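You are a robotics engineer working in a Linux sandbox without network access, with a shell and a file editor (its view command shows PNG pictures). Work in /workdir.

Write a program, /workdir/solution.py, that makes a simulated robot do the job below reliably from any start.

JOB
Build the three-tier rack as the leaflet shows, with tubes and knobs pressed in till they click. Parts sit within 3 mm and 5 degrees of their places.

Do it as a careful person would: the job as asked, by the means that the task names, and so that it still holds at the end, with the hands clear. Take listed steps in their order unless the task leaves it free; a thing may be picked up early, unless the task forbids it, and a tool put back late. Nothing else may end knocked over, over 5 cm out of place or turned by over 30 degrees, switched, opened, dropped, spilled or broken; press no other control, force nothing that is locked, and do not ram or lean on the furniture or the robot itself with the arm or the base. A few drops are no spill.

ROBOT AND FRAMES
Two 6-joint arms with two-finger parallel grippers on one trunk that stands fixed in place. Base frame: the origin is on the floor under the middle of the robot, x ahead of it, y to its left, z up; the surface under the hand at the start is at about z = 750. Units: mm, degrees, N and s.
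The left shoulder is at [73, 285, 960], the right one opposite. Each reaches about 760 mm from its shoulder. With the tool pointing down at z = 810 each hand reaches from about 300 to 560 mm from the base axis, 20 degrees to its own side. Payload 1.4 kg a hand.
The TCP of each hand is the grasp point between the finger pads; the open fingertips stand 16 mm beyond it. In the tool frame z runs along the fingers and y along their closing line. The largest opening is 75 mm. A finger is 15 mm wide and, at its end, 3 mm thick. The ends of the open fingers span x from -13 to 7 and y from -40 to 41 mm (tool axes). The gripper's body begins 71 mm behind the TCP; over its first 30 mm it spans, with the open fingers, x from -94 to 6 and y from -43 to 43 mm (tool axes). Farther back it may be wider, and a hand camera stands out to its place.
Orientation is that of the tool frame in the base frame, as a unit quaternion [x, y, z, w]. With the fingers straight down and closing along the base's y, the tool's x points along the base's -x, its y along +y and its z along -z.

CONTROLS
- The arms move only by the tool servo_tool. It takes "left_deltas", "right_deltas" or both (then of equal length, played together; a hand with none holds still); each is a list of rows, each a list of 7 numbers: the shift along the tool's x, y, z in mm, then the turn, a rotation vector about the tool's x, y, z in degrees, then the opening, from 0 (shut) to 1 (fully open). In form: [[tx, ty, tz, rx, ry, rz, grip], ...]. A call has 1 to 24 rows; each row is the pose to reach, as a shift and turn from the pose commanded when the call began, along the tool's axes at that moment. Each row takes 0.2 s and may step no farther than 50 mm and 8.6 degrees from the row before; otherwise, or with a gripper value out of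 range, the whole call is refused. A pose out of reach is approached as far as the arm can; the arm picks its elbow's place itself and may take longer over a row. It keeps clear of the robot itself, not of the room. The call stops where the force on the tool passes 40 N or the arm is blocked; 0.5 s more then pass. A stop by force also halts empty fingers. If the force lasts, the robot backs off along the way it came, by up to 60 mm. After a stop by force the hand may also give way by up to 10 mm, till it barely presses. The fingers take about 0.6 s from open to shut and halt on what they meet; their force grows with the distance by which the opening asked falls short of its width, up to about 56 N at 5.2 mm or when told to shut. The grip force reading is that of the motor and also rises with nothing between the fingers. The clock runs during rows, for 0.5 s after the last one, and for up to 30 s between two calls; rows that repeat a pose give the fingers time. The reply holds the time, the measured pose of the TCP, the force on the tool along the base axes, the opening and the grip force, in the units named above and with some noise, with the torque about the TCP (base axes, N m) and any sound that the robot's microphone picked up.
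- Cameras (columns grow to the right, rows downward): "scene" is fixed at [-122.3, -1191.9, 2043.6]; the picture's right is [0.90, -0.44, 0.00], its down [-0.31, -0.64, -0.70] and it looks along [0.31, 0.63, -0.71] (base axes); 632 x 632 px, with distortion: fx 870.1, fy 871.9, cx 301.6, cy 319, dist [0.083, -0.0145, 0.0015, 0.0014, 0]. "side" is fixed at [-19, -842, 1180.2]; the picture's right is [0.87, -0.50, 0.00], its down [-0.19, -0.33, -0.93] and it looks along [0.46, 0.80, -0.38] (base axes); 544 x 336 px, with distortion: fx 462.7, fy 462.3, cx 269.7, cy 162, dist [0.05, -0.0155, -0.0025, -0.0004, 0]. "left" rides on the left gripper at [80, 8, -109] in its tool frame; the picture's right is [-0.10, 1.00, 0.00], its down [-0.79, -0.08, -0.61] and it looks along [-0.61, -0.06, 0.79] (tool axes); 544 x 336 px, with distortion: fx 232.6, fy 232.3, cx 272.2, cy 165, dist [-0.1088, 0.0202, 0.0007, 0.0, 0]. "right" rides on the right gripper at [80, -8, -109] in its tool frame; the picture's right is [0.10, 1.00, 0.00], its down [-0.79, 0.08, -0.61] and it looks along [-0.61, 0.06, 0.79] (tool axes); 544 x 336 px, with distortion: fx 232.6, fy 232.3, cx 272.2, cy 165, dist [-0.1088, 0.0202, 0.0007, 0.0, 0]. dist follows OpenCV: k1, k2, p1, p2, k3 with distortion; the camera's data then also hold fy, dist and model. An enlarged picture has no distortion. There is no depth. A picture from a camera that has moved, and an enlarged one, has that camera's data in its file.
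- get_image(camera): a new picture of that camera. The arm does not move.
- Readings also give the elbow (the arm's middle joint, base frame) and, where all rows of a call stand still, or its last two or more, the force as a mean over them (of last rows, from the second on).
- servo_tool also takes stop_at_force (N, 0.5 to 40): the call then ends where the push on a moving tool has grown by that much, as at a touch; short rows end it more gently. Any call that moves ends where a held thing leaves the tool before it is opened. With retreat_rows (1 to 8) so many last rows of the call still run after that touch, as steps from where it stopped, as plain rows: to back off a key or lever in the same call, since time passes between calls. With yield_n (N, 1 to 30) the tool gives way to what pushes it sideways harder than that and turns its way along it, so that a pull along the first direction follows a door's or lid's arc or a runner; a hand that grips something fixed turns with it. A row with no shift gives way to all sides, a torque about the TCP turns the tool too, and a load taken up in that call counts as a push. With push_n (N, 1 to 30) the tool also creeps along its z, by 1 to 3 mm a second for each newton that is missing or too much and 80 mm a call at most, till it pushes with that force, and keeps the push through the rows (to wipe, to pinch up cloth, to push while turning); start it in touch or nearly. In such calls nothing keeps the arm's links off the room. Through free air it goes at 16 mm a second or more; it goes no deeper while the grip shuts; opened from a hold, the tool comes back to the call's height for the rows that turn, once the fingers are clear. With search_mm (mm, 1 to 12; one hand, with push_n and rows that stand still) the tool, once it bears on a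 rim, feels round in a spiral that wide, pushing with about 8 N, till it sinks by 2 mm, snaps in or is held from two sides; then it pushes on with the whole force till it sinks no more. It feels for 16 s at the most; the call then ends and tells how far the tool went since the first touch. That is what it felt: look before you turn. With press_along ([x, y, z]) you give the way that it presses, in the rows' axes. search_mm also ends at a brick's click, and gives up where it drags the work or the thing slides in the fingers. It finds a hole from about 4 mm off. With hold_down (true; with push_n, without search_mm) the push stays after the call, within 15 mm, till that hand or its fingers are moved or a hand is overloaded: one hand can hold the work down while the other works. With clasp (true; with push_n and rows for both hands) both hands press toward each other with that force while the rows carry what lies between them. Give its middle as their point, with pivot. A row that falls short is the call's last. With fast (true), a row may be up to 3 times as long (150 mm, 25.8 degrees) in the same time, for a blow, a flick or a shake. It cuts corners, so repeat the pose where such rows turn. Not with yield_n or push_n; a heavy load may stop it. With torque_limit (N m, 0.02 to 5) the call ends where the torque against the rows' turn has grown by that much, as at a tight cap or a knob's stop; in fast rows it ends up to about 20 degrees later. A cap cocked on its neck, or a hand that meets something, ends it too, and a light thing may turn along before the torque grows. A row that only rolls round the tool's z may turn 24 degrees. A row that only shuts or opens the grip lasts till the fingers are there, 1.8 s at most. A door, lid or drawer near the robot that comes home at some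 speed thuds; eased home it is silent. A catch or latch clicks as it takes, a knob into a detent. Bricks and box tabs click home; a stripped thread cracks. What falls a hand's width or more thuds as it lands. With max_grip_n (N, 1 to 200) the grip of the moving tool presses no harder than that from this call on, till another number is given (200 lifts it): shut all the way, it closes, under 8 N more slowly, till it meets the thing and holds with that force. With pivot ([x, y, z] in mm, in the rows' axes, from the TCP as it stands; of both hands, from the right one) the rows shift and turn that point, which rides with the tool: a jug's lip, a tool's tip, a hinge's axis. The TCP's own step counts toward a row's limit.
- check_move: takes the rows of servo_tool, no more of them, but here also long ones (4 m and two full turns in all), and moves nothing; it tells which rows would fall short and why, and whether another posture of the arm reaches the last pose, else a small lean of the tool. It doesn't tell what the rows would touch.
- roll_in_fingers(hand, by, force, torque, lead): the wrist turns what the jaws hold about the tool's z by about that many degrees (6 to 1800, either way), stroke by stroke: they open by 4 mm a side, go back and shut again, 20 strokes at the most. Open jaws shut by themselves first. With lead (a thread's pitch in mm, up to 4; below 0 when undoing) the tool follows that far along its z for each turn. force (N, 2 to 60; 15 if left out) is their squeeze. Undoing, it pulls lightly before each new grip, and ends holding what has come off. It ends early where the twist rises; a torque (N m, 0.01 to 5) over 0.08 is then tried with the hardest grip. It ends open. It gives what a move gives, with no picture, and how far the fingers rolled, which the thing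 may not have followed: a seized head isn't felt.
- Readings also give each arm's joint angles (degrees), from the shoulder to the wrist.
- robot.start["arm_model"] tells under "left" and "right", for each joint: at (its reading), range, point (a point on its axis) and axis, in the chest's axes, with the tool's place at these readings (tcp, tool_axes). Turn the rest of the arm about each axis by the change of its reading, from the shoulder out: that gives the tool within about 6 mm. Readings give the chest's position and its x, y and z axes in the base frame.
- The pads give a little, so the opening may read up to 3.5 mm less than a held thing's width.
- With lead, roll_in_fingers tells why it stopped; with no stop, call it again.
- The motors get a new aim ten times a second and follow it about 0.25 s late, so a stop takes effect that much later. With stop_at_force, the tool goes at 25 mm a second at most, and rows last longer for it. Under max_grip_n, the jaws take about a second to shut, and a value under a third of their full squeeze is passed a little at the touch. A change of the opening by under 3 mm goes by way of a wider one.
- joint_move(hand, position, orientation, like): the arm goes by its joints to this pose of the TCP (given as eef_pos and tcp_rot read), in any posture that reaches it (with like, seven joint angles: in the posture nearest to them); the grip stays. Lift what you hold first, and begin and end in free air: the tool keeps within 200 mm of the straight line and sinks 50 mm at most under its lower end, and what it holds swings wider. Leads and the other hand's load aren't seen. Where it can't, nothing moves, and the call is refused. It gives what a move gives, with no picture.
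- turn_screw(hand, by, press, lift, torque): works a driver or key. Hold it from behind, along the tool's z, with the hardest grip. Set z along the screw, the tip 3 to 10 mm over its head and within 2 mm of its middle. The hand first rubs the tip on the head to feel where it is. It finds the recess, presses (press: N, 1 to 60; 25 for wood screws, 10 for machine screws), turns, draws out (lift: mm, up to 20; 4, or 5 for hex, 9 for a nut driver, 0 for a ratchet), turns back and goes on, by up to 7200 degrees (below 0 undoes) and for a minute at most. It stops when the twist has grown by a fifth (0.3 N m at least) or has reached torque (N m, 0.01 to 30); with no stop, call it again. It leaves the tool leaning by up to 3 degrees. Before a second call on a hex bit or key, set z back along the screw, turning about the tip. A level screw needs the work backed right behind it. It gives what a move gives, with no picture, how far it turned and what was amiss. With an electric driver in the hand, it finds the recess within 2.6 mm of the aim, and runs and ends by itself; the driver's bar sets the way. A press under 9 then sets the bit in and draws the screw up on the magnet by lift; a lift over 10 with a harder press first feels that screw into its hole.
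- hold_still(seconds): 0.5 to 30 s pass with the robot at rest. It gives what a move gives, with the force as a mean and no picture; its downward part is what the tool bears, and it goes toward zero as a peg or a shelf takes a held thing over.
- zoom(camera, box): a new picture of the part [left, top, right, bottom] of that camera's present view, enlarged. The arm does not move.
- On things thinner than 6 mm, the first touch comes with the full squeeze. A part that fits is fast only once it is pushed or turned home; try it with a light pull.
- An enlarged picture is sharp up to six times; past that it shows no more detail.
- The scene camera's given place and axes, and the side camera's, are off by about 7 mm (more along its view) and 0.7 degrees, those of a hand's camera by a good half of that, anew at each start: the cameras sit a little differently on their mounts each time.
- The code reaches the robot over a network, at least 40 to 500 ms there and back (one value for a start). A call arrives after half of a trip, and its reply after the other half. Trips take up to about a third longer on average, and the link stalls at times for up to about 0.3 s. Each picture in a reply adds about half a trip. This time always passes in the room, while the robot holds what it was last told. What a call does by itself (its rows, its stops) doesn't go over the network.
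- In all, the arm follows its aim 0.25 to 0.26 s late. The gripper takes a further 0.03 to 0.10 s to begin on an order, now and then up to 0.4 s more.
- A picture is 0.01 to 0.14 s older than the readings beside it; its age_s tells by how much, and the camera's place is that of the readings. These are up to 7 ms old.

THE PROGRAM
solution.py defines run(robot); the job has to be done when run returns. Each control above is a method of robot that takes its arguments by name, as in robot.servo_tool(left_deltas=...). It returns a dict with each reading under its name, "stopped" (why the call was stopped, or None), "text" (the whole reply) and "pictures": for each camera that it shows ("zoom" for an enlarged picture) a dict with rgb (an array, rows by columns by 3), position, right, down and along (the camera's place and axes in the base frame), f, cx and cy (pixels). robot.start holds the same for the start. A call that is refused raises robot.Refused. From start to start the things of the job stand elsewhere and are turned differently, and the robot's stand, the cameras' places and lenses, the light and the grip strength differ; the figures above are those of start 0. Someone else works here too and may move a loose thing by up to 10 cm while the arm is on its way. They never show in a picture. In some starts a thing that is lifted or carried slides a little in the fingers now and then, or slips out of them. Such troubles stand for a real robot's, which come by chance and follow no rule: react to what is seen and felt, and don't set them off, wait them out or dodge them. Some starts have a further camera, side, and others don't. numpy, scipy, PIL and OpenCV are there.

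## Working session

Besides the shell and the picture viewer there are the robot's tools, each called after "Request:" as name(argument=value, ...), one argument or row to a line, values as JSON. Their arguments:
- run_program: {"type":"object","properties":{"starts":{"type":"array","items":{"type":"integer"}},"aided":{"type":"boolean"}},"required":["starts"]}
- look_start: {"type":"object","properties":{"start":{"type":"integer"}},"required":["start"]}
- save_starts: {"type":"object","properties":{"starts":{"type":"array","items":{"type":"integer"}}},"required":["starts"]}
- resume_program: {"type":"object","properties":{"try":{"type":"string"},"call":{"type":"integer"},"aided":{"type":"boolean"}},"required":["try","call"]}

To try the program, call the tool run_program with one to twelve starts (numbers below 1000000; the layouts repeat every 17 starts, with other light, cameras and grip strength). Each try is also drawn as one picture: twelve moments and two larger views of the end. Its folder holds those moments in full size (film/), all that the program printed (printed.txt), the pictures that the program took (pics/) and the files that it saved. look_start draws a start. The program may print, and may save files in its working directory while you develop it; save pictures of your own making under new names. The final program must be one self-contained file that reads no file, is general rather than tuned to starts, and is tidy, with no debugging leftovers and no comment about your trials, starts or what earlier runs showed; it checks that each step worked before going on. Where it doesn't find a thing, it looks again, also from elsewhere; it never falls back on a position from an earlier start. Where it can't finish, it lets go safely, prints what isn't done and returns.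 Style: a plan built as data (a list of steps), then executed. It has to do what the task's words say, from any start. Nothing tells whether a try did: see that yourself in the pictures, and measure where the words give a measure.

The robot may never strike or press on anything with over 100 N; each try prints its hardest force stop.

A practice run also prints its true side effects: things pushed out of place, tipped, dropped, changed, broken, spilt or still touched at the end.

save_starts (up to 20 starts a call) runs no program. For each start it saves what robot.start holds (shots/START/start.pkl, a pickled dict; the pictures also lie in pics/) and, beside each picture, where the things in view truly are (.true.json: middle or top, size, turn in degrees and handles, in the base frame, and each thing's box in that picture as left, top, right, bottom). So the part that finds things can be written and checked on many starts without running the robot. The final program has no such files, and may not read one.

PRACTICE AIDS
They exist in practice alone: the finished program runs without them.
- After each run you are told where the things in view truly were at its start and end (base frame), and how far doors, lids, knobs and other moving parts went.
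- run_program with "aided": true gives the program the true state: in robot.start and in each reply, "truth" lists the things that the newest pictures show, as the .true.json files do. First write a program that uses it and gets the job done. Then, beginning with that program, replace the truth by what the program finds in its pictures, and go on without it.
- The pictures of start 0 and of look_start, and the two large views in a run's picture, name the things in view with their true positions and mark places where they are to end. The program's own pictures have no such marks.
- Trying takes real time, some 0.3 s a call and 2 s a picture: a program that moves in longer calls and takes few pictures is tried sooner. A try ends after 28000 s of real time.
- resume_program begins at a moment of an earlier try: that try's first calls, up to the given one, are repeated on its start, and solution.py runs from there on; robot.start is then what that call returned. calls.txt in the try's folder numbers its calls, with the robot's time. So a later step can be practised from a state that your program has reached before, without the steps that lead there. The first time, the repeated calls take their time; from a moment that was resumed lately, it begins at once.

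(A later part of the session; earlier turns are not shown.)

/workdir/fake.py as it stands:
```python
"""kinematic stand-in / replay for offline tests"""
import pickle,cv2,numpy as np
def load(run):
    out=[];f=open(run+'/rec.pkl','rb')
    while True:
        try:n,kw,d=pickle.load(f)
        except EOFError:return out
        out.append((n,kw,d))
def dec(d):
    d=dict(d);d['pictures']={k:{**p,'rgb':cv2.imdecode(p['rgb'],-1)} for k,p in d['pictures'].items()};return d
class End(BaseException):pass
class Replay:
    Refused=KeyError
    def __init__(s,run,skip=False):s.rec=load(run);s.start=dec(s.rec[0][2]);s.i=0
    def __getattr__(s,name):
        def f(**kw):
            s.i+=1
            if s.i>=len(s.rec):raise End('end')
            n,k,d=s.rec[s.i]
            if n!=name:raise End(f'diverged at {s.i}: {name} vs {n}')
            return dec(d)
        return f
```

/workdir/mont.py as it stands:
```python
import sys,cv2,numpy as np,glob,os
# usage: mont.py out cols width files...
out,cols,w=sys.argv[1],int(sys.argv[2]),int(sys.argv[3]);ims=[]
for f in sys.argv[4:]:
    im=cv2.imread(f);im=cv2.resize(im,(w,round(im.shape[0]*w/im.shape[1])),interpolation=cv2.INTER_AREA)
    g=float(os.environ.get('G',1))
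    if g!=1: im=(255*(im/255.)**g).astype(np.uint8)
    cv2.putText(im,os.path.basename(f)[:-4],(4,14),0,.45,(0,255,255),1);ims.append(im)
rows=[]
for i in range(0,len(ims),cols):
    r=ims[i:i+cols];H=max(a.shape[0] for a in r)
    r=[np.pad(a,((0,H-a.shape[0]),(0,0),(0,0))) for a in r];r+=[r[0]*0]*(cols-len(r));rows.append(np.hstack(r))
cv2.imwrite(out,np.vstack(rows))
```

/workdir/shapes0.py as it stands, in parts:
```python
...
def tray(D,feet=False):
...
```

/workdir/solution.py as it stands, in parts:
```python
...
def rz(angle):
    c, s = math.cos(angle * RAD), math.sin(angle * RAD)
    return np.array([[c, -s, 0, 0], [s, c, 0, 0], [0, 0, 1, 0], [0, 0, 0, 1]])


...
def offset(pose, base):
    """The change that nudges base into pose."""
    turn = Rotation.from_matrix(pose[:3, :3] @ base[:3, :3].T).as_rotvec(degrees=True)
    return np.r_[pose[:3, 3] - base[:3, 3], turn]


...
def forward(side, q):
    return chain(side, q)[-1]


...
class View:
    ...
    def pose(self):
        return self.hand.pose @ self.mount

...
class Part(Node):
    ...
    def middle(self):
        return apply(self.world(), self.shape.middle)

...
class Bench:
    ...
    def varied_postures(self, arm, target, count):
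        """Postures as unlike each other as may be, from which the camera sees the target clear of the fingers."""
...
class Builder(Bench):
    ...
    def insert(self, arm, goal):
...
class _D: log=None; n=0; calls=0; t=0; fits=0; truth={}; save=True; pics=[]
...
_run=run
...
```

Request:
run_program(
  starts=[0,1,2,4,5,12],
)

```text
start 0: the program ran to its end; ended at 656 s after 564 calls; force stops 0; side effects: rack top is still touched; picture: runs/014_start0/film.png
truly, at the start (base frame, mm): green bottom tray middle [500.0, -53.0, 773.0], turned -179.0 degrees; pink middle tray middle [564.0, 156.0, 777.0], turned -84.0 degrees; cream top tray middle [400.0, 215.0, 777.0], turned -90.0 degrees; hanging cup middle [353.0, 70.0, 774.0], turned -169.0 degrees; hanging cup middle [313.0, -79.0, 774.0], turned 114.0 degrees; tray divider middle [345.0, -280.0, 781.0], turned -90.0 degrees; tray divider middle [345.0, -350.0, 781.0], turned -90.0 degrees; tray divider middle [345.0, -420.0, 781.0], turned -90.0 degrees; rack tube middle [560.0, -266.0, 808.0], turned 90.0 degrees; rack tube middle [560.0, -322.0, 808.0], turned 90.0 degrees; rack tube middle [560.0, -378.0, 808.0], turned 90.0 degrees; rack tube middle [560.0, -434.0, 808.0], turned 90.0 degrees; rack tube middle [505.0, -266.0, 808.0], turned 90.0 degrees; rack tube middle [505.0, -322.0, 808.0], turned 90.0 degrees; rack tube middle [505.0, -378.0, 808.0], turned 90.0 degrees; rack tube middle [505.0, -434.0, 808.0], turned 90.0 degrees
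truly, at the end (base frame, mm): green bottom tray middle [342.0, -80.0, 773.0], turned -149.0 degrees; pink middle tray middle [342.0, -80.0, 890.0], turned -149.0 degrees; cream top tray middle [397.0, 212.0, 832.0], turned -90.0 degrees; hanging cup middle [353.0, 70.0, 774.0], turned -169.0 degrees; hanging cup middle [377.0, 444.0, 774.0], turned 158.0 degrees; tray divider middle [345.0, -280.0, 781.0], turned -90.0 degrees; tray divider middle [342.0, -79.0, 898.0], turned 31.0 degrees; tray divider middle [342.0, -79.0, 785.0], turned 31.0 degrees; rack tube middle [436.0, -70.0, 833.0], turned 120.0 degrees; rack tube middle [289.0, -157.0, 833.0], turned 119.0 degrees; rack tube middle [435.0, -70.0, 946.0], turned 120.0 degrees; rack tube middle [288.0, -157.0, 946.0], turned 140.0 degrees; rack tube middle [396.0, -3.0, 833.0], turned 140.0 degrees; rack tube middle [249.0, -90.0, 833.0], turned 140.0 degrees; rack tube middle [396.0, -3.0, 946.0], turned 161.0 degrees; rack tube middle [248.0, -90.0, 946.0], turned 160.0 degrees
Starting over: there is no clear way for the right hand
Starting over: there is no clear way for the right hand
Starting over: there is no clear way for the right hand
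Starting over: there is no clear way for the right hand
Starting over: there is no clear way for the right hand
Starting over: there is no clear way for the right hand
Starting over: there is no clear way for the right hand
Starting over: there is no clear way for the right hand
099, in run
    else:_run(R)
         ~~~~^^^
  File "solution.py", line 1980, in run
    builder.attempt(builder.fill_seat, step)
    ~~~~~~~~~~~~~~~^^^^^^^^^^^^^^^^^^^^^^^^^
  File "solution.py", line 2075, in _att
    _attempt(s,act,*a)
    ~~~~~~~~^^^^^^^^^^
  File "solution.py", line 1894, in attempt
    raise Trouble("it failed again and again")
<run_path>.Trouble: it failed again and again

step 12 calls 564 sim 656s cpu 64s mem 218

start 1: the program ran to its end; ended at 585 s after 403 calls; force stops 0; side effects: rack tube2 is still touched; picture: runs/014_start1/film.png
truly, at the start (base frame, mm): green bottom tray middle [440.0, 100.0, 773.0], turned 14.0 degrees; pink middle tray middle [581.0, 456.0, 775.0], turned 174.0 degrees; cream top tray middle [326.0, 357.0, 777.0], turned -49.0 degrees; hanging cup middle [319.0, 601.0, 774.0], turned -78.0 degrees; hanging cup middle [232.0, 54.0, 774.0], turned 67.0 degrees; tray divider middle [295.0, -80.0, 781.0], turned -90.0 degrees; tray divider middle [295.0, -150.0, 781.0], turned -90.0 degrees; tray divider middle [295.0, -220.0, 781.0], turned -90.0 degrees; rack tube middle [510.0, -66.0, 808.0], turned 90.0 degrees; rack tube middle [510.0, -122.0, 808.0], turned 90.0 degrees; rack tube middle [510.0, -178.0, 808.0], turned 90.0 degrees; rack tube middle [510.0, -234.0, 808.0], turned 90.0 degrees; rack tube middle [455.0, -66.0, 808.0], turned 90.0 degrees; rack tube middle [455.0, -122.0, 808.0],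 turned 90.0 degrees; rack tube middle [455.0, -178.0, 808.0], turned 90.0 degrees; rack tube middle [455.0, -234.0, 808.0], turned 90.0 degrees
truly, at the end (base frame, mm): green bottom tray middle [283.0, 75.0, 773.0], turned -31.0 degrees; pink middle tray middle [282.0, 75.0, 890.0], turned 149.0 degrees; cream top tray middle [326.0, 357.0, 777.0], turned -49.0 degrees; hanging cup middle [319.0, 601.0, 774.0], turned -78.0 degrees; hanging cup middle [482.0, -353.0, 774.0], turned -61.0 degrees; tray divider middle [295.0, -81.0, 781.0], turned -90.0 degrees; tray divider middle [283.0, 76.0, 785.0], turned -31.0 degrees; tray divider middle [283.0, 75.0, 898.0], turned -31.0 degrees; rack tube middle [336.0, -3.0, 833.0], turned 120.0 degrees; rack tube middle [190.0, 86.0, 833.0], turned 159.0 degrees; rack tube middle [231.0, 153.0, 982.0], turned 140.0 degrees; rack tube middle [510.0, -235.0, 808.0], turned 90.0 degrees; rack tube middle [376.0, 64.0, 833.0], turned 100.0 degrees; rack tube middle [230.0, 152.0, 833.0], turned 139.0 degrees; rack tube middle [376.0, 64.0, 946.0], turned 120.0 degrees; rack tube middle [455.0, -235.0, 808.0], turned 90.0 degrees
Starting over: the left hand finds no place to watch from
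Starting over: the left hand finds no place to watch from
Starting over: the left hand finds no place to watch from
Starting over: the left hand finds no place to watch from
Starting over: the left hand finds no place to watch from
Starting over: the left hand finds no place to watch from
Starting over: the left hand finds no place to watch from
Starting over: the left hand finds no place to watch from
099, in run
    else:_run(R)
         ~~~~^^^
  File "solution.py", line 1980, in run
    builder.attempt(builder.fill_seat, step)
    ~~~~~~~~~~~~~~~^^^^^^^^^^^^^^^^^^^^^^^^^
  File "solution.py", line 2075, in _att
    _attempt(s,act,*a)
    ~~~~~~~~^^^^^^^^^^
  File "solution.py", line 1894, in attempt
    raise Trouble("it failed again and again")
<run_path>.Trouble: it failed again and again

step 9 calls 403 sim 585s cpu 56s mem 210

start 2: the program ran to its end; ended at 108 s after 80 calls; force stops 0; side effects: none; picture: runs/014_start2/film.png
truly, at the start (base frame, mm): green bottom tray middle [492.0, 184.0, 773.0], turned -14.0 degrees; pink middle tray middle [625.0, 447.0, 775.0], turned -176.0 degrees; cream top tray middle [400.0, 415.0, 777.0], turned -90.0 degrees; hanging cup middle [296.0, 278.0, 779.0], turned 107.0 degrees; hanging cup middle [281.0, 546.0, 779.0], turned 2.0 degrees; tray divider middle [334.0, -86.0, 781.0], turned -88.0 degrees; tray divider middle [336.0, -156.0, 781.0], turned -88.0 degrees; tray divider middle [339.0, -226.0, 781.0], turned -88.0 degrees; rack tube middle [548.0, -64.0, 808.0], turned 92.0 degrees; rack tube middle [550.0, -120.0, 808.0], turned 92.0 degrees; rack tube middle [552.0, -176.0, 808.0], turned 92.0 degrees; rack tube middle [554.0, -232.0, 808.0], turned 92.0 degrees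; rack tube middle [493.0, -66.0, 808.0], turned 92.0 degrees; rack tube middle [495.0, -122.0, 808.0], turned 92.0 degrees; rack tube middle [497.0, -178.0, 808.0], turned 92.0 degrees; rack tube middle [499.0, -234.0, 808.0], turned 92.0 degrees
truly, at the end (base frame, mm): green bottom tray middle [492.0, 184.0, 773.0], turned -14.0 degrees; pink middle tray middle [625.0, 447.0, 775.0], turned -176.0 degrees; cream top tray middle [400.0, 415.0, 777.0], turned -90.0 degrees; hanging cup middle [296.0, 278.0, 779.0], turned 107.0 degrees; hanging cup middle [281.0, 546.0, 779.0], turned 2.0 degrees; tray divider middle [334.0, -86.0, 781.0], turned -88.0 degrees; tray divider middle [336.0, -156.0, 781.0], turned -88.0 degrees; tray divider middle [339.0, -226.0, 781.0], turned -88.0 degrees; rack tube middle [548.0, -64.0, 808.0], turned 92.0 degrees; rack tube middle [550.0, -120.0, 808.0], turned 92.0 degrees; rack tube middle [552.0, -176.0, 808.0], turned 92.0 degrees; rack tube middle [554.0, -232.0, 808.0], turned 92.0 degrees; rack tube middle [493.0, -66.0, 808.0], turned 92.0 degrees; rack tube middle [495.0, -122.0, 808.0], turned 92.0 degrees; rack tube middle [497.0, -178.0, 808.0], turned 92.0 degrees; rack tube middle [499.0, -234.0, 808.0], turned 92.0 degrees
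Calibrating again: the views of the green tray disagree
Calibrating again: the views of the green tray disagree
Calibrating again: the views of the green tray disagree
):
  File "solution.py", line 2099, in run
    else:_run(R)
         ~~~~^^^
  File "solution.py", line 1978, in run
    builder.prepare()
    ~~~~~~~~~~~~~~~^^
  File "solution.py", line 1966, in prepare
    self.calibrate()
    ~~~~~~~~~~~~~~^^
  File "solution.py", line 1384, in calibrate
    raise Trouble("the arms could not be calibrated")
<run_path>.Trouble: the arms could not be calibrated

step -1 calls 80 sim 108s cpu 25s mem 204

start 4: the program ran to its end; ended at 1114 s after 807 calls; force stops 0; side effects: none; picture: runs/014_start4/film.png
truly, at the start (base frame, mm): green bottom tray middle [504.0, -7.0, 773.0], turned -71.0 degrees; pink middle tray middle [590.0, 317.0, 777.0], turned -6.0 degrees; cream top tray middle [400.0, 265.0, 777.0], turned -90.0 degrees; hanging cup middle [356.0, 41.0, 774.0], turned 42.0 degrees; hanging cup middle [248.0, 165.0, 780.0], turned 61.0 degrees; tray divider middle [345.0, -230.0, 781.0], turned -90.0 degrees; tray divider middle [345.0, -300.0, 781.0], turned -90.0 degrees; tray divider middle [345.0, -370.0, 781.0], turned -90.0 degrees; rack tube middle [560.0, -216.0, 808.0], turned 90.0 degrees; rack tube middle [560.0, -272.0, 808.0], turned 90.0 degrees; rack tube middle [560.0, -328.0, 808.0], turned 90.0 degrees; rack tube middle [560.0, -384.0, 808.0], turned 90.0 degrees; rack tube middle [505.0, -216.0, 808.0], turned 90.0 degrees; rack tube middle [505.0, -272.0, 808.0], turned 90.0 degrees; rack tube middle [505.0, -328.0, 808.0], turned 90.0 degrees; rack tube middle [505.0, -384.0, 808.0], turned 90.0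 degrees
truly, at the end (base frame, mm): green bottom tray middle [292.0, -13.0, 790.0], turned -94.0 degrees; pink middle tray middle [590.0, 317.0, 777.0], turned -6.0 degrees; cream top tray middle [400.0, 265.0, 777.0], turned -90.0 degrees; hanging cup middle [366.0, 24.0, 771.0], turned 49.0 degrees; hanging cup middle [248.0, 165.0, 780.0], turned 61.0 degrees; tray divider middle [345.0, -230.0, 781.0], turned -90.0 degrees; tray divider middle [345.0, -300.0, 781.0], turned -90.0 degrees; tray divider middle [345.0, -370.0, 781.0], turned -90.0 degrees; rack tube middle [560.0, -216.0, 808.0], turned 90.0 degrees; rack tube middle [560.0, -272.0, 808.0], turned 90.0 degrees; rack tube middle [560.0, -328.0, 808.0], turned 90.0 degrees; rack tube middle [560.0, -384.0, 808.0], turned 90.0 degrees; rack tube middle [505.0, -216.0, 808.0], turned 90.0 degrees; rack tube middle [505.0, -272.0, 808.0], turned 90.0 degrees; rack tube middle [505.0, -328.0, 808.0], turned 90.0 degrees; rack tube middle [505.0, -384.0, 808.0], turned 90.0 degrees
Starting over: the fingers did not close on the cup
Starting over: the cup is not where it was
Starting over: the green tray is not where it was
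Starting over: no green tray is to be seen
Starting over: no green tray is to be seen
Starting over: no green tray is to be seen
Starting over: no green tray is to be seen
Starting over: no green tray is to be seen
Starting over: no green tray is to be seen
Starting over: no green tray is to be seen
099, in run
    else:_run(R)
         ~~~~^^^
  File "solution.py", line 1980, in run
    builder.attempt(builder.fill_seat, step)
    ~~~~~~~~~~~~~~~^^^^^^^^^^^^^^^^^^^^^^^^^
  File "solution.py", line 2075, in _att
    _attempt(s,act,*a)
    ~~~~~~~~^^^^^^^^^^
  File "solution.py", line 1894, in attempt
    raise Trouble("it failed again and again")
<run_path>.Trouble: it failed again and again

step 0 calls 807 sim 1114s cpu 280s mem 249

start 5: the program ran to its end; ended at 830 s after 741 calls; force stops 0; side effects: none; picture: runs/014_start5/film.png
truly, at the start (base frame, mm): green bottom tray middle [371.0, 50.0, 773.0], turned 139.0 degrees; pink middle tray middle [541.0, 328.0, 777.0], turned -101.0 degrees; cream top tray middle [404.0, 356.0, 777.0], turned -101.0 degrees; hanging cup middle [288.0, 453.0, 782.0], turned 102.0 degrees; hanging cup middle [253.0, 295.0, 782.0], turned -26.0 degrees; tray divider middle [345.0, -180.0, 781.0], turned -90.0 degrees; tray divider middle [345.0, -250.0, 781.0], turned -90.0 degrees; tray divider middle [345.0, -320.0, 781.0], turned -90.0 degrees; rack tube middle [560.0, -166.0, 808.0], turned 90.0 degrees; rack tube middle [560.0, -222.0, 808.0], turned 90.0 degrees; rack tube middle [560.0, -278.0, 808.0], turned 90.0 degrees; rack tube middle [560.0, -334.0, 808.0], turned 90.0 degrees; rack tube middle [505.0, -166.0, 808.0], turned 90.0 degrees; rack tube middle [505.0, -222.0, 808.0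], turned 90.0 degrees; rack tube middle [505.0, -278.0, 808.0], turned 90.0 degrees; rack tube middle [505.0, -334.0, 808.0], turned 90.0 degrees
truly, at the end (base frame, mm): green bottom tray middle [331.0, 13.0, 773.0], turned 149.0 degrees; pink middle tray middle [330.0, 14.0, 890.0], turned 149.0 degrees; cream top tray middle [330.0, 13.0, 1003.0], turned 149.0 degrees; hanging cup middle [288.0, 453.0, 782.0], turned 102.0 degrees; hanging cup middle [253.0, 295.0, 782.0], turned -26.0 degrees; tray divider middle [330.0, 14.0, 785.0], turned -31.0 degrees; tray divider middle [330.0, 14.0, 1011.0], turned -31.0 degrees; tray divider middle [330.0, 14.0, 898.0], turned -31.0 degrees; rack tube middle [277.0, 91.0, 833.0], turned 139.0 degrees; rack tube middle [237.0, 24.0, 833.0], turned 139.0 degrees; rack tube middle [277.0, 91.0, 946.0], turned 160.0 degrees; rack tube middle [237.0, 24.0, 946.0], turned 160.0 degrees; rack tube middle [424.0, 3.0, 833.0], turned 120.0 degrees; rack tube middle [384.0, -64.0, 833.0], turned 99.0 degrees; rack tube middle [423.0, 3.0, 946.0], turned 139.0 degrees; rack tube middle [384.0, -64.0, 946.0], turned 120.0 degrees
Starting over: the divider does not go in
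Starting over: the divider does not go in
Starting over: the divider does not go in
Starting over: there is no clear way for the left hand
Starting over: there is no clear way for the left hand
Starting over: there is no clear way for the left hand
Starting over: there is no clear way for the left hand
Starting over: there is no clear way for the left hand
Starting over: there is no clear way for the left hand
Starting over: there is no clear way for the left hand
Starting over: there is no clear way for the left hand
099, in run
    else:_run(R)
         ~~~~^^^
  File "solution.py", line 1980, in run
    builder.attempt(builder.fill_seat, step)
    ~~~~~~~~~~~~~~~^^^^^^^^^^^^^^^^^^^^^^^^^
  File "solution.py", line 2075, in _att
    _attempt(s,act,*a)
    ~~~~~~~~^^^^^^^^^^
  File "solution.py", line 1894, in attempt
    raise Trouble("it failed again and again")
<run_path>.Trouble: it failed again and again

step 14 calls 741 sim 830s cpu 103s mem 223

start 12: the program ran to its end; ended at 770 s after 485 calls; force stops 0; side effects: rack tube3 is still touched; picture: runs/014_start12/film.png
truly, at the start (base frame, mm): green bottom tray middle [305.0, 123.0, 773.0], turned -49.0 degrees; pink middle tray middle [493.0, 409.0, 777.0], turned -92.0 degrees; cream top tray middle [353.0, 415.0, 777.0], turned -92.0 degrees; hanging cup middle [205.0, 453.0, 780.0], turned -141.0 degrees; hanging cup middle [470.0, 224.0, 774.0], turned -57.0 degrees; tray divider middle [295.0, -80.0, 781.0], turned -90.0 degrees; tray divider middle [295.0, -150.0, 781.0], turned -90.0 degrees; tray divider middle [295.0, -220.0, 781.0], turned -90.0 degrees; rack tube middle [510.0, -66.0, 808.0], turned 90.0 degrees; rack tube middle [510.0, -122.0, 808.0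], turned 90.0 degrees; rack tube middle [510.0, -178.0, 808.0], turned 90.0 degrees; rack tube middle [510.0, -234.0, 808.0], turned 90.0 degrees; rack tube middle [455.0, -66.0, 808.0], turned 90.0 degrees; rack tube middle [455.0, -122.0, 808.0], turned 90.0 degrees; rack tube middle [455.0, -178.0, 808.0], turned 90.0 degrees; rack tube middle [455.0, -234.0, 808.0], turned 90.0 degrees
truly, at the end (base frame, mm): green bottom tray middle [283.0, 80.0, 773.0], turned -31.0 degrees; pink middle tray middle [283.0, 80.0, 890.0], turned 149.0 degrees; cream top tray middle [353.0, 415.0, 777.0], turned -92.0 degrees; hanging cup middle [205.0, 453.0, 780.0], turned -141.0 degrees; hanging cup middle [470.0, 224.0, 774.0], turned -57.0 degrees; tray divider middle [283.0, 81.0, 785.0], turned -31.0 degrees; tray divider middle [283.0, 80.0, 898.0], turned -31.0 degrees; tray divider middle [295.0, -220.0, 781.0], turned -90.0 degrees; rack tube middle [337.0, 3.0, 833.0], turned 119.0 degrees; rack tube middle [190.0, 90.0, 833.0], turned 159.0 degrees; rack tube middle [229.0, 157.0, 946.0], turned 138.0 degrees; rack tube middle [187.0, 86.0, 983.0], turned 160.0 degrees; rack tube middle [377.0, 70.0, 833.0], turned 120.0 degrees; rack tube middle [230.0, 157.0, 833.0], turned 138.0 degrees; rack tube middle [376.0, 70.0, 946.0], turned 118.0 degrees; rack tube middle [337.0, 2.0, 946.0], turned 140.0 degrees
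Starting over: the left hand finds no place to watch from
Starting over: the left hand finds no place to watch from
Starting over: the left hand finds no place to watch from
Starting over: the left hand finds no place to watch from
Starting over: the left hand finds no place to watch from
Starting over: the left hand finds no place to watch from
Starting over: the left hand finds no place to watch from
Starting over: the left hand finds no place to watch from
099, in run
    else:_run(R)
         ~~~~^^^
  File "solution.py", line 1980, in run
    builder.attempt(builder.fill_seat, step)
    ~~~~~~~~~~~~~~~^^^^^^^^^^^^^^^^^^^^^^^^^
  File "solution.py", line 2075, in _att
    _attempt(s,act,*a)
    ~~~~~~~~^^^^^^^^^^
  File "solution.py", line 1894, in attempt
    raise Trouble("it failed again and again")
<run_path>.Trouble: it failed again and again

step 11 calls 485 sim 770s cpu 88s mem 222
```

```bash
cd /workdir; grep -v travel runs/014_start2/log.txt | cut -c1-200 | head -50; echo ------; sed -n '/ site /,$p' runs/014_start4/log.txt | cut -c1-200 | head -75; grep " part " runs/014_start4/log.txt | grep -v "tube\|divi"
```

```text
[1 0s]   fit1 r0 0.02s s2.5 fingers 0.90[0.93/132] [ 6.8 -3.  -5.6] 
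[2 0s]   fit2 r0 0.02s s1.9 fingers 0.84[0.87/132] [ 3.2 -1.6 -3.7] 
[6 3s]   fit4 r0 0.11s s0.9 green 0.70[0.71/337] [ 484.5  163.   798.6] col 0.96
[9 7s]   fit5 r0 0.02s s2.5 fingers 0.89[0.92/118] [ 6.7 -2.9 -5.7] 
[10 7s]   fit6 r0 0.13s s0.8 green 0.65[0.65/537] [ 485.9  164.2  797.2] col 0.87
[10 7s] bias [0.0, 0.1, 0.1, 0.1, 2.7, -0.7, -0.0, -0.0, -0.1, 0.1, -0.0] [-0.0, -0.0, 0.0, 0.0, -0.0, 0.0, 0.0, 0.0, 0.0, 0.0, 0.0] worst 0.15 [ 494.9  186.2  796. ]
[12 10s]   fit7 r0 0.10s s1.1 green 0.66[0.67/546] [ 493.5  186.7  796.6] col 0.87
[12 10s] bias [0.0, 0.1, 0.3, 0.4, 3.5, 2.8, 0.0, -0.0, -0.3, 0.0, -0.2] [-0.0, -0.0, -0.0, -0.0, -0.0, 0.0, 0.0, 0.0, 0.0, 0.0, 0.0] worst 1.25 [ 492.3  191.6  796. ]
[14 13s]   fit8 r0 0.09s s0.1 green 0.67[0.68/544] [ 492.4  191.3  795.8] col 0.81
[14 13s] bias [-0.0, 0.1, 0.3, 0.5, 3.6, 2.8, 0.0, 0.0, -0.3, -0.0, -0.2] [-0.0, -0.0, 0.0, -0.0, 0.0, 0.0, 0.0, 0.0, 0.0, 0.0, 0.0] worst 1.46 [ 492.1  191.3  796. ]
[16 15s]   fit9 r0 0.10s s0.1 green 0.61[0.61/520] [ 491.9  191.3  796.3] col 0.89
[16 15s] bias [0.0, 0.1, 0.3, 0.4, 3.5, 2.8, -0.0, 0.0, -0.3, 0.1, -0.3] [-0.0, 0.0, -0.0, 0.0, 0.0, 0.0, 0.0, 0.0, 0.0, 0.0, 0.0] worst 1.45 [ 491.9  190.9  796. ]
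[18 18s]   fit10 r0 0.03s s0.6 green 0.64[0.64/546] [ 491.6  193.2  795.2] col 0.90
[18 18s] bias [-0.0, 0.2, 0.1, 0.4, 3.5, 2.8, -0.0, 0.0, -0.1, 0.1, -0.2] [-0.0, 0.0, 0.0, 0.0, -0.0, 0.0, 0.0, 0.0, 0.0, 0.0, 0.0] worst 2.23 [ 492.8  191.3  796. ]
[20 21s]   fit11 r0 0.03s s0.5 green 0.65[0.65/549] [ 491.7  192.6  796.6] col 0.93
[20 21s] bias [0.0, 0.2, 0.2, 0.2, 3.6, 3.0, -0.0, 0.0, 0.1, 0.1, -0.2] [0.0, -0.0, -0.0, 0.0, -0.0, -0.0, 0.0, 0.0, 0.0, 0.0, 0.0] worst 2.00 [ 493.1  191.8  796. ]
[23 28s]   fit12 r0 0.02s s1.7 fingers 0.93[0.96/118] [ 3.  -1.4 -3.9] 
[24 28s]   fit13 r0 0.21s s1.7 green 0.21[0.21/536] [ 493.1  194.2  792.9] col 0.73
[24 28s]   fit14 r1 0.15s s1.2 green 0.19[0.19/535] [ 492.2  192.   795. ] col 0.65
[24 28s]   fit15 r0 0.18s s1.7 green 0.20[0.21/536] [ 492.7  197.3  791.9] col 0.73
[24 28s]   fit16 r0 0.10s s0.8 green 0.16[0.16/544] [ 493.1  194.1  794.5] col 0.67
[24 28s]   fit17 r0 0.06s s0.4 green 0.13[0.13/535] [ 492.1  192.3  796.2] col 0.64
[24 28s]   fit18 r1 0.10s s1.5 green 0.19[0.19/536] [ 492.1  194.9  792.8] col 0.66
[24 28s]   fit19 r0 0.10s s0.6 green 0.19[0.19/551] [ 491.9  191.8  797.4] col 0.59
[24 28s]   fit20 r0 0.07s s0.7 green 0.13[0.13/523] [ 492.3  190.6  795.6] col 0.65
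[24 28s]   fit21 r2 0.10s s2.4 green 0.18[0.18/539] [ 490.5  195.5  791.8] col 0.66
[24 28s]   fit22 r0 0.09s s1.2 green 0.15[0.15/533] [ 491.7  191.4  795.6] col 0.67
[24 28s]   fit23 r0 0.08s s0.9 green 0.18[0.18/525] [ 491.5  189.9  799.4] col 0.73
[26 28s]   fit25 r0 0.09s s4.8 green 0.63[0.64/533] [ 490.   215.5  806.3] col 0.96
[26 28s] bias [0.6, 0.2, 0.3, 0.2, 3.6, 3.0, -3.2, 0.2, 0.1, 0.1, -0.2] [-1.6, -0.1, -0.0, 4.1, -0.5, 1.2, 3.2, -0.2, 0.9, 0.1, 0.1] worst 2.02 [ 488.6  187.6  796. ]
[28 34s]   fit26 r0 0.13s s1.6 green 0.61[0.62/527] [ 486.6  184.   800.1] col 0.96
[28 34s] bias [2.3, 0.1, 0.3, 0.2, 3.5, 2.8, -4.4, 1.7, 0.2, -0.2, -0.1] [-0.8, -0.8, 1.5, 5.0, 1.1, 3.3, 4.4, -1.7, -2.4, 0.6, 0.1] worst 7.99 [ 483.4  175.5  796. ]
[30 34s]   fit28 r0 0.04s s0.8 green 0.65[0.66/563] [ 483.6  179.   793.1] col 0.82
[33 42s]   fit29 r0 0.02s s2.5 fingers 0.91[0.94/118] [ 6.7 -3.  -5.6] 
[34 42s]   fit30 r0 0.05s s0.9 green 0.64[0.64/537] [ 483.9  175.8  794.9] col 0.89
[34 42s] bias [0.0, 0.0, 0.0, 0.4, 2.7, -0.7, -0.0, -0.0, 0.0, 0.1, -0.0] [0.0, -0.0, -0.0, 0.0, 0.0, -0.0, 0.0, 0.0, 0.0, 0.0, 0.0] worst 0.15 [ 492.8  186.8  796. ]
[36 45s]   fit31 r0 0.08s s0.9 green 0.61[0.62/553] [ 491.7  186.9  796.6] col 0.85
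[36 45s] bias [0.0, 0.1, 0.2, 0.5, 3.6, 2.8, -0.0, -0.0, -0.2, -0.0, -0.2] [-0.0, 0.0, -0.0, 0.0, -0.0, -0.0, 0.0, 0.0, 0.0, 0.0, 0.0] worst 1.02 [ 492.6  191.7  796. ]
[38 47s]   fit32 r0 0.07s s0.1 green 0.66[0.67/546] [ 492.6  191.4  795.9] col 0.83
[38 47s] bias [-0.0, 0.0, 0.2, 0.5, 3.7, 2.9, 0.0, -0.0, -0.2, -0.0, -0.2] [0.0, -0.0, -0.0, 0.0, -0.0, -0.0, 0.0, 0.0, 0.0, 0.0, 0.0] worst 1.14 [ 492.3  191.5  796. ]
[40 50s]   fit33 r0 0.14s s0.1 green 0.53[0.53/532] [ 492.5  191.4  795.8] col 0.89
[40 50s]   fit34 r1 0.08s s0.1 green 0.52[0.53/532] [ 492.5  191.4  795.8] col 0.89
[40 50s]   fit35 r0 0.07s s0.1 green 0.53[0.53/532] [ 492.6  191.5  795.8] col 0.89
[40 50s]   fit36 r0 0.10s s1.1 green 0.26[0.26/534] [ 490.9  190.9  797.1] col 0.87
[40 50s]   fit37 r0 0.10s s1.4 green 0.56[0.56/532] [ 492.3  189.8  795.7] col 0.89
[40 50s]   fit38 r1 0.07s s0.1 green 0.53[0.53/532] [ 492.6  191.5  795.8] col 0.89
[40 50s]   fit39 r0 0.12s s1.0 green 0.19[0.19/561] [ 494.1  190.7  794.3] col 0.86
[40 50s]   fit40 r0 0.09s s1.8 green 0.19[0.19/559] [ 491.3  197.1  799. ] col 0.92
[40 50s]   fit41 r2 0.07s s0.1 green 0.56[0.56/532] [ 492.8  191.5  795.7] col 0.89
[40 50s] bias [0.0, 0.1, 0.2, 0.4, 3.6, 3.1, -0.0, -0.0, -0.1, 0.1, -0.2] [-0.0, 0.0, 0.0, -0.0, -0.0, -0.0, 0.0, 0.0, 0.0, 0.0, 0.0] worst 1.66 [ 493.   191.5  796. ]
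------
[103 99s] site [290. -10. 796.] 90.0
[103 99s] PICK cup at [ 346.1   35.7  767.3] left cost 2.2 pick [ 361.    52.3  782.6] hd -51 lean 23 place [ 383.   494.7  788.4] hd 30 lean 22 TABLE
[104 104s] travel left [ 358.1   53.8  847. ] hd -51 lean 23 miss [ 2.9 -1.5  0.7]
[105 106s] grip left 20 19.7 miss [ 2.9  0.1  1.5  0.  -0.6  0.3]
[106 106s]   fit167 r0 0.06s s2.1 cup 0.39[0.39/230] [ 353.4   35.7  744.9] col 0.84
[106 106s]   fit168 r1 0.07s s2.3 cup 0.41[0.42/230] [ 353.7   35.   744.8] col 0.84
[106 106s]   fit169 r0 0.11s s2.0 cup 0.55[0.56/230] [ 353.6   37.   747.3] col 0.86
[106 106s]   fit170 r0 0.10s s2.1 cup 0.55[0.56/230] [ 353.7   37.1  747.3] col 0.86
[111 113s] grip left 0 0.0 miss [ 0.4 -2.   2.7 -0.5 -0.1 -0.1]
[112 114s] grip left 20 20.1 miss [ 0.8 -3.8  6.3 -1.  -0.4 -0.3]
[112 114s] TROUBLE Trouble('the fingers did not close on the cup') clear_site|pick
[114 117s] PICK cup at [ 350.4   34.   771.2] left cost 4.5 pick [ 364.9   51.4  786.1] hd -48 lean 22 place [ 383.   494.7  788.4] hd 30 lean 22 TABLE
[115 119s] travel left [ 364.4   52.1  850.3] hd -48 lean 22 miss [ 0.5 -0.7  0.8]
[116 120s] grip left 20 20.1 miss [ 0.6 -0.7  0.7 -0.2 -0.1  0.3]
[117 120s]   fit171 r0 0.08s s2.1 cup 0.15[0.15/230] [ 354.1   34.   749.1] col 0.78
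[117 120s]   fit172 r1 0.11s s3.9 cup 0.25[0.25/230] [ 353.1   27.5  747. ] col 0.93
[117 120s]   fit173 r0 0.08s s2.1 cup 0.34[0.34/230] [ 347.7   25.4  747.6] col 0.90
[117 120s]   fit174 r0 0.15s s4.0 cup 0.23[0.23/230] [ 342.4   32.7  754.2] col 0.85
[117 120s]   fit175 r0 0.12s s3.0 cup 0.29[0.30/230] [ 342.    27.   752.4] col 0.84
[117 120s]   fit176 r1 0.16s s4.3 cup 0.35[0.36/230] [ 340.6   26.5  752.4] col 0.81
[117 120s]   fit177 r0 0.12s s4.5 cup 0.38[0.38/230] [ 340.4   30.6  756. ] col 0.81
[117 120s]   fit178 r0 0.09s s2.7 cup 0.30[0.31/218] [ 349.4   24.9  747.1] col 0.89
[117 120s]   fit179 r2 0.09s s2.2 cup 0.29[0.29/230] [ 345.9   28.1  749.7] col 0.90
[117 120s]   fit180 r0 0.11s s5.0 cup 0.25[0.25/230] [ 349.4   29.9  749.6] col 0.92
[117 120s]   fit181 r0 0.11s s3.3 cup 0.28[0.28/217] [ 342.9   30.7  754.8] col 0.83
[119 120s]   fit183 r0 0.04s s1.0 cup 0.38[0.39/235] [ 343.7   24.4  752.4] col 0.93
[120 120s]   fit185 r0 0.06s s1.3 cup 0.32[0.33/225] [ 339.1   30.6  754.5] col 0.84
[121 120s]   fit187 r0 0.04s s0.5 cup 0.34[0.35/230] [ 340.4   25.4  752.4] col 0.80
[122 120s]   fit190 r0 0.06s s1.2 cup 0.36[0.36/226] [ 347.1   25.4  753.2] col 0.78
[123 120s]   fit194 r0 0.05s s0.6 cup 0.41[0.42/227] [ 343.2   24.6  750.6] col 0.91
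[123 120s] TROUBLE Trouble('the cup is not where it was') clear_site|pick|locate
[123 120s] PICK knob at [325.8 -51.8 764.1] left cost 7.1 pick [324.6 -50.8 779.4] hd -40 lean 11 place [ 393.7  553.9  781.8] hd 40 lean 12 TABLE
[124 128s] travel left [322.9 -48.7 843.9] hd -40 lean 11 miss [ 1.7 -2.1  0.5]
[125 130s] grip left 36 36.0 miss [ 0.8 -2.3  0.6 -0.3 -0.1 -0. ]
[126 130s]   fit195 r0 0.02s s1.4 knob 0.82[0.87/63] [328.3 -50.8 763. ] col 0.98
[128 134s] grip left 0 16.2 miss [-1.  -0.5 -0.7 -0.1  0.3 -0.1]
[130 137s] picked True open 16.2
[132 144s] travel left [ 393.2  555.3  847.5] hd 40 lean 12 miss [ 0.8 -1.1 -0. ]
[133 144s]   fit196 r0 0.03s s0.7 knob 0.78[0.85/45] [ 393.1  555.9  829.8] col 0.94
[140 154s] grip left 36 35.6 miss [-0.3  0.1 -0.6 -0.   0.   0. ]
[142 156s]   fit197 r0 0.03s s1.4 knob 0.86[0.91/60] [ 395.   558.8  765.5] col 0.98
[142 156s] ======== STEP 0 green tray 0
[142 156s] PICK green tray at [503.9  -4.8 773. ] left cost 1.2 pick [462.8 -49.7 783.4] hd -71 lean 22 place [236.5 -39.  783.4] hd -90 lean 22 TABLE
[143 161s] travel left [460.4 -49.3 847.6] hd -71 lean 22 miss [ 2.5 -0.4  0.8]
[144 162s] grip left 24 23.4 miss [ 2.   0.5  1.  -0.2 -0.5  0.4]
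[145 162s]   fit198 r0 0.05s s2.1 green 0.48[0.49/282] [502.3  -4.6 797.1] col 0.84
[145 162s]   fit199 r1 0.07s s1.3 green 0.67[0.68/286] [501.8  -6.8 796.3] col 0.81
[145 162s]   fit200 r0 0.06s s1.4 green 0.49[0.50/280] [501.7  -4.5 798.1] col 0.84
[145 162s]   fit201 r0 0.08s s2.4 green 0.32[0.33/281] [500.7  -3.9 798. ] col 0.81
[145 162s]   fit202 r0 0.10s s1.7 green 0.55[0.56/286] [503.4  -8.2 797.1] col 0.85
[145 162s]   fit203 r1 0.08s s1.2 green 0.59[0.60/287] [501.7  -8.2 798.5] col 0.83
[145 162s]   fit204 r0 0.08s s3.7 green 0.24[0.24/287] [502.  -12.1 807.2] col 0.77
[145 162s]   fit205 r0 0.13s s3.5 green 0.56[0.57/286] [503.3  -8.3 797.1] col 0.85
[145 162s]   fit206 r2 0.08s s1.4 green 0.50[0.50/279] [501.7  -4.4 798.1] col 0.83
[145 162s]   fit207 r0 0.11s s3.6 green 0.15[0.15/290] [492.7  -8.4 804.3] col 0.72
[145 162s]   fit208 r0 0.11s s4.9 green 0.12[0.12/300] [516.6  -7.  809.2] col 0.77
[150 170s] grip left 0 2.7 miss [-0.4  1.4  1.5  0.2  0.2  0.2]
[152 173s] picked True open 2.7
[153 176s] travel left [236.6 -41.  846.8] hd -90 lean 22 miss [-0.1  0.5  0.2]
[154 176s]   fit209 r0 0.05s s1.4 green 0.65[0.66/207] [289.9 -11.1 863.6] col 0.36
[161 186s] grip left 24 23.5 miss [-2.8  3.2 -3.2  0.5  1.1  0.2]
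[163 188s]   fit210 r0 0.13s s2.1 green 0.24[0.25/262] [294.1 -22.1 817.6] col 0.82
[163 188s]   fit211 r1 0.17s s2.4 green 0.27[0.27/250] [294.6 -19.9 819. ] col 0.86
[163 188s]   fit212 r0 0.19s s1.7 green 0.29[0.30/262] [293.9 -23.9 817.5] col 0.83
[163 188s]   fit213 r0 0.22s s2.7 green 0.19[0.19/227] [291.2 -20.3 825.5] col 0.75
[163 188s]   fit214 r0 0.17s s2.1 green 0.32[0.32/275] [293.5 -22.5 817.6] col 0.85
[163 188s]   fit215 r1 0.15s s2.1 green 0.27[0.27/250] [294.5 -20.  819.3] col 0.85
[163 188s]   fit216 r0 0.27s s3.7 green 0.16[0.16/244] [286.5 -19.2 829.1] col 0.70
[163 188s]   fit217 r0 0.17s s2.4 green 0.24[0.25/279] [292.4 -13.9 822.7] col 0.82
[163 188s]   fit218 r2 0.20s s1.8 green 0.30[0.30/265] [293.7 -25.2 817.7] col 0.80
[163 188s]   fit219 r0 0.21s s4.6 green 0.21[0.22/271] [285.4 -19.5 832.1] col 0.68
[163 188s]   fit220 r0 0.19s s2.3 green 0.20[0.21/293] [299.7 -16.3 809.1] col 0.78
[164 188s] TROUBLE Trouble('the green tray is not where it was') fill_seat|set_down|locate
[165 194s] travel left [ 315.4  267.7  985.7] hd -8 lean 4 miss [ 1.3 -0.6 -0.1]
[167 194s]   fit222 r0 0.16s s2.8 green 0.23[0.23/537] [281.9 -11.8 799.4] col 0.83
[103 99s] part green tray [503.9  -4.8 773. ] yaw 109.1 tilt 0.1 bottom 749.9
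[103 99s] part cup [ 346.1   35.7  767.3] yaw -140.1 tilt 2.6 bottom 742.4
[103 99s] part knob [325.8 -51.8 764.1] yaw 0.0 tilt 0.6 bottom 748.6
[103 99s] part knob [ 540.9 -153.5  762.2] yaw 0.0 tilt 0.2 bottom 746.7
[103 99s] part knob [ 457.9 -149.5  764. ] yaw 0.0 tilt 0.1 bottom 748.5
[103 99s] part cream tray [ 400.3  264.9  776. ] yaw 90.3 tilt 0.2 bottom 756.7
[103 99s] part cup [ 246.9  168.9  775.2] yaw 61.7 tilt 12.0 bottom 745.6
[103 99s] part knob [ 515.  -420.2  774.9] yaw -0.1 tilt 0.3 bottom 759.4
[103 99s] part pink tray [ 587.7  325.1  775. ] yaw 173.9 tilt 0.9 bottom 754.6
```

View /workdir/runs/014_start4/film.png

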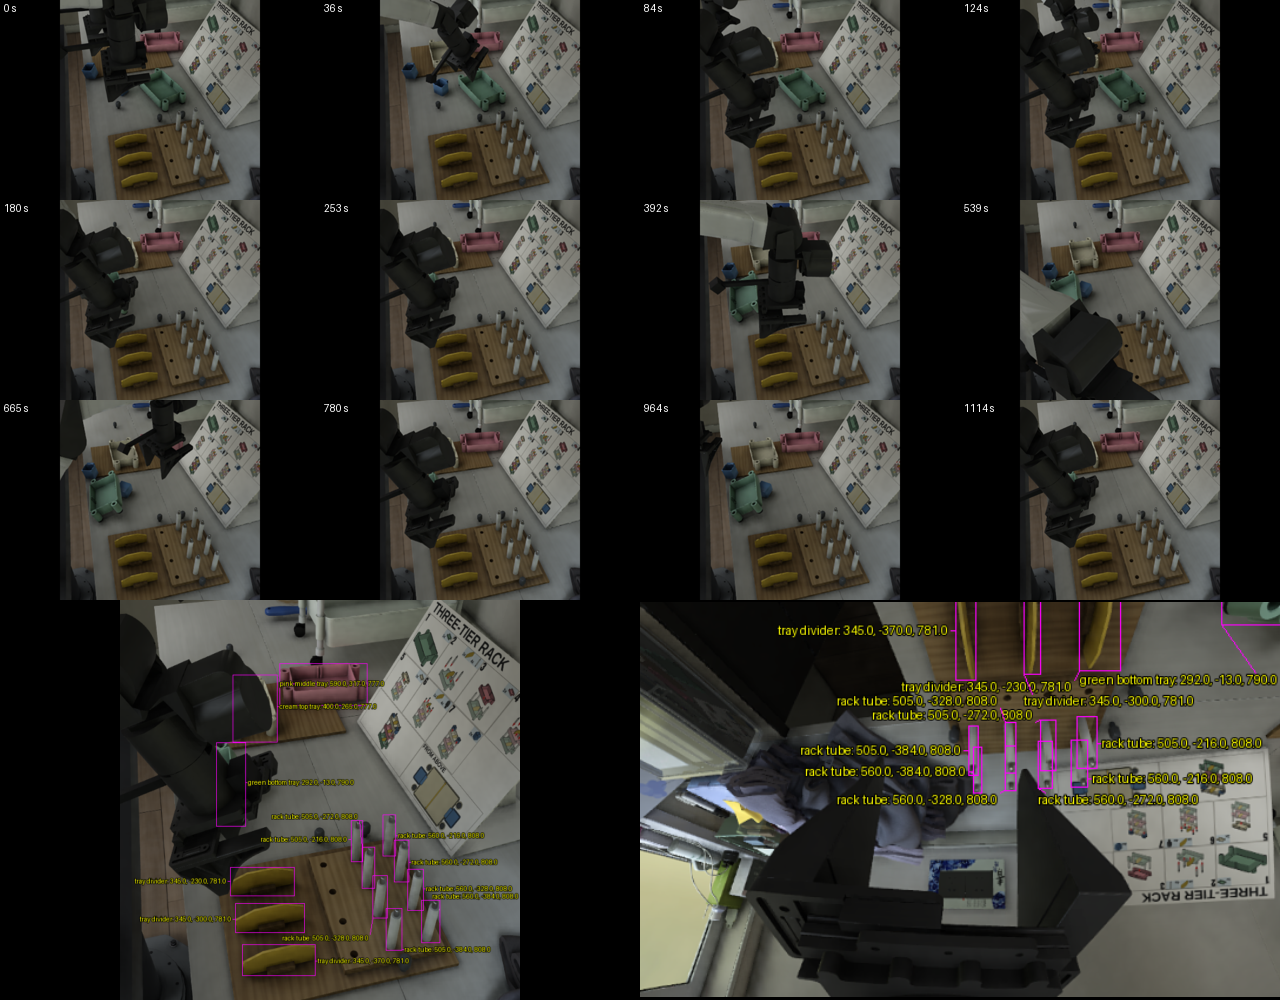

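```bash
cd /workdir && cat > s2.py <<'E'
import sys,os
os.chdir('/tmp/w');sys.path.insert(0,'/workdir')
import solution as S
from solution import *
from fake import *
S._D.save=False
o=Bench.solve_bias
def sb(s,sights,tray):
    w=o(s,sights,tray)
    if w>7:
        for arm,reading,seen in sights:
            W=arm.footing@forward(arm.side,reading+arm.bias)@seen
            tw=tray.pose if W[:3,0]@tray.pose[:3,0]>0 else tray.pose@rz(180)
            print(arm.name,reading,offset(W,tw),seen[:3,3])
        print([a.bias for a in s.arms], len(s.varied_postures(s.arms[1],tray.middle(),6)))
        raise End
    return w
Bench.solve_bias=sb
try:S._run(Replay('/workdir/runs/014_start2'))
except End as e:print(e)
E
python3 s2.py; grep "travel right" runs/014_start2/log.txt | head -5;  R=runs/014_start2; G=0.8 python3 mont.py v/m.png 2 544 $R/f013.jpg $R/f025.jpg $R/f026.jpg $R/f011.jpg runs/014_start4/f169.jpg runs/014_start4/f177.jpg
for s in 0 5; do grep -B12 -m1 "no clear way" runs/014_start$s/log.txt | cut -c1-220; done; for s in 1 12; do grep -B5 -m1 "no place" runs/014_start$s/log.txt | cut -c1-220; done
```

```text
left [ 18.2  19.4  89.7  56.4  90.1   0. ] [ 0.8 -0.4 -0.4 -0.   0.  -0.2] [-34.4  11.5 159.9]
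left [-12.   27.8  80.7  72.1  52.1 -59.6] [-0.2  0.6 -0.6  0.2 -0.1  0.3] [-43.8  16.2 193.4]
left [  5.4 -16.4 131.4  31.4  71.5 -55.6] [ 0.2 -2.   0.1  0.  -0.2 -0. ] [-26.   23.3 208.6]
left [ 28.1  -5.4 130.9  20.7  98.4 -16.1] [ 0.4 -1.3  0.9 -0.1 -0.1  0.1] [-24.1  36.3 164.7]
left [ 30.8 -16.6 131.5  31.5 101.8  50.1] [-0.1  1.7 -0.6 -0.   0.   0.2] [-65.1  20.9 217.1]
left [  48.2   27.5   81.1   71.9  121.8   58. ] [-0.8  1.2  0.6  0.1  0.3 -0.1] [-60.5  30.3 224.5]
right [48.6 48.3 52.6 48.9 89.7 -0.1] [-2.3  2.9 -5.9 -0.8  0.5  0.1] [-46.1  16.1 157.4]
right [ 43.7  30.6  80.2  31.6  79.  -49. ] [ 1.9 -2.7  6.5  0.2 -0.3 -0.3] [-47.7  -6.6 187.1]
[array([ 2.3,  0.1,  0.3,  0.2,  3.5,  2.8]), array([-0.8, -0.8,  1.5,  5. ,  1.1,  3.3])] 6

[4 3s] travel right [ 292.1 -360.6 1001. ] hd -15 lean 25 miss [-0.3 -1.6 -1. ]
[22 28s] travel right [ 423.6  113.   917.8] hd 49 lean 30 miss [ 1.2 -1.4  0.1]
[27 34s] travel right [ 444.5   45.5  939.1] hd 99 lean 35 miss [-1.2 -0.2  2. ]
[31 39s] travel right [ 296.4 -364.2  997.1] hd -15 lean 25 miss [-0.1 -0.1 -0.6]
[46 62s] travel right [ 427.   113.   917.8] hd 49 lean 30 miss [-1.3 -1.1  0.3]
[550 635s] push [-0.  0. -7.] [ 283.5 -157.9  961.2] True
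[553 638s] grip right 34 33.5 miss [-0.2  0.2 -0.   0.   0.   0.1]
[556 640s]   fit319 r0 0.17s s0.6 tube 0.82[0.86/63, 0.82/100] pink 0.71[0.79/174, 0.68/394] [ 285.9 -156.4  909.9] col 0.93
[556 640s] watch 2 [[-0.   0.   0.3]] rot [-0.1  0.3 -0. ] miss [-0.5  1.5  0.9] inhand 
[556 640s] ======== STEP 12 cream tray 1
[556 640s] PICK cream tray at [ 402.5  212.4  777.2] right cost 1.1 pick [ 348.6  176.9  783.2] hd 89 lean 30 place [ 282.3  -51.9 1009.8] hd 30 lean 30 seat
[557 644s] travel left [  290.8   364.1  1001.1] hd 15 lean 26 miss [-1.4  0.8 -1.4]
[558 648s] travel right [ 347.  180.  849.] hd 90 lean 30 miss [ 1.6 -3.1 -0.8]
[559 649s] grip right 24 23.6 miss [ 2.1 -3.2 -0.3 -0.3  0.1 -0.3]
[560 649s]   fit320 r0 0.10s s1.8 cream 0.69[0.70/481] [ 399.7  214.8  798.1] col 0.81
[562 653s] grip right 0 2.4 miss [ 0.8 -1.4 -0.3 -0.3 -0.  -0.1]
[564 656s] picked True open 2.4
[564 656s] TROUBLE Trouble('there is no clear way for the right hand') fill_seat|insert|travel
[730 815s]   fit311 r0 0.16s s0.2 divider 0.80[0.84/122, 0.78/82] cream 0.74[0.80/388, 0.69/436] [  321.6    19.   1023.5] col 0.69
[730 815s] watch 2 [[-0.1 -0.9 35.9] [ 0.3 -0.9 35.9]] rot [ 0.   0.2  0.3] miss [-0.5 -0.9 -0.5] inhand [-0.2 -0.1 -1.2 -0.  -0.4  0.3]
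[732 818s]   fit312 r0 0.07s s0.4 divider 0.85[0.88/109] cream 0.78[0.79/402] [  321.3    18.4  1012.2] col 0.71
[732 818s] watch 1 [[-0.1 -0.4 24.6] [-0.4 -0.4 24.3]] rot [ 0.2  0.3 -0.2] miss [ 0.5  0.1 -0.2] inhand [-0.2  0.3 -1.1 -0.2 -0.4  0.4]
[735 820s]   fit313 r0 0.17s s0.4 divider 0.82[0.85/83, 0.86/42] cream 0.76[0.81/381, 0.72/385] [ 321.4   19.   988.7] col 0.77
[735 820s] watch 2 [[-0.  -0.6  1. ] [-0.1 -0.6  1.3]] rot [-0.2  0.5 -0. ] miss [-0.4 -1.3 -2.8] inhand [-0.3  0.2 -1.  -0.1 -0.4  0.2]
[737 823s] grip right 22 22.1 miss [ 0.1  1.  -0.  -0.  -0.1  0.1]
[740 825s]   fit314 r0 0.19s s0.7 divider 0.74[0.89/112, 0.63/115] cream 0.75[0.85/402, 0.64/355] [ 321.1   18.8  988.3] col 0.78
[740 825s] watch 2 [[ 0.  -0.3  0.6] [-0.  -0.3  0.8]] rot [-0.1 -0.  -0. ] miss [ 1.3 -0.7 -1.4] inhand 
[740 825s] ======== STEP 14 knob 2
[740 825s] PICK knob at [ 306.8 -110.6  765.9] left cost 6.5 pick [ 301.9 -110.7  779.7] hd -0 lean 37 place [  410.4    11.9  1038.8] hd -30 lean 37 seat
[741 830s] travel right [ 291.7 -365.4 1001.7] hd -15 lean 25 miss [-0.5  1.  -1.2]
[741 830s] TROUBLE Trouble('there is no clear way for the left hand') fill_seat|pick|travel
[390 561s]   fit177 r0 0.04s s1.4 tube 0.86[0.90/100] [ 512.3 -171.4  770.3] col 0.80
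[392 565s] grip right 0 12.3 miss [ 0.  -0.  -0.1 -0.2  0.1  0.1]
[394 568s] picked True open 12.3
[395 571s] travel left [ 294.   363.6  998.2] hd 15 lean 25 miss [-0.2  0.4  3.4]
[396 577s] travel right [  228.7   156.2  1003.6] hd 70 lean 30 miss [-1.7 -1.4  1.6]
[396 577s] TROUBLE Trouble('the left hand finds no place to watch from') fill_seat|insert|viewpoint
[470 740s]   fit253 r0 0.03s s1.2 tube 0.88[0.92/99] [ 517.4 -232.1  770. ] col 0.88
[474 747s] grip right 0 12.8 miss [-1.3 -0.1  0.9 -0.3  0.3 -0.2]
[476 751s] picked True open 12.8
[477 754s] travel left [ 291.   363.8  999.3] hd 15 lean 25 miss [-0.5 -2.1  2.2]
[478 760s] travel right [  192.     89.4  1002. ] hd 70 lean 22 miss [ 1.5  3.2  1.4]
[478 760s] TROUBLE Trouble('the left hand finds no place to watch from') fill_seat|insert|viewpoint
```

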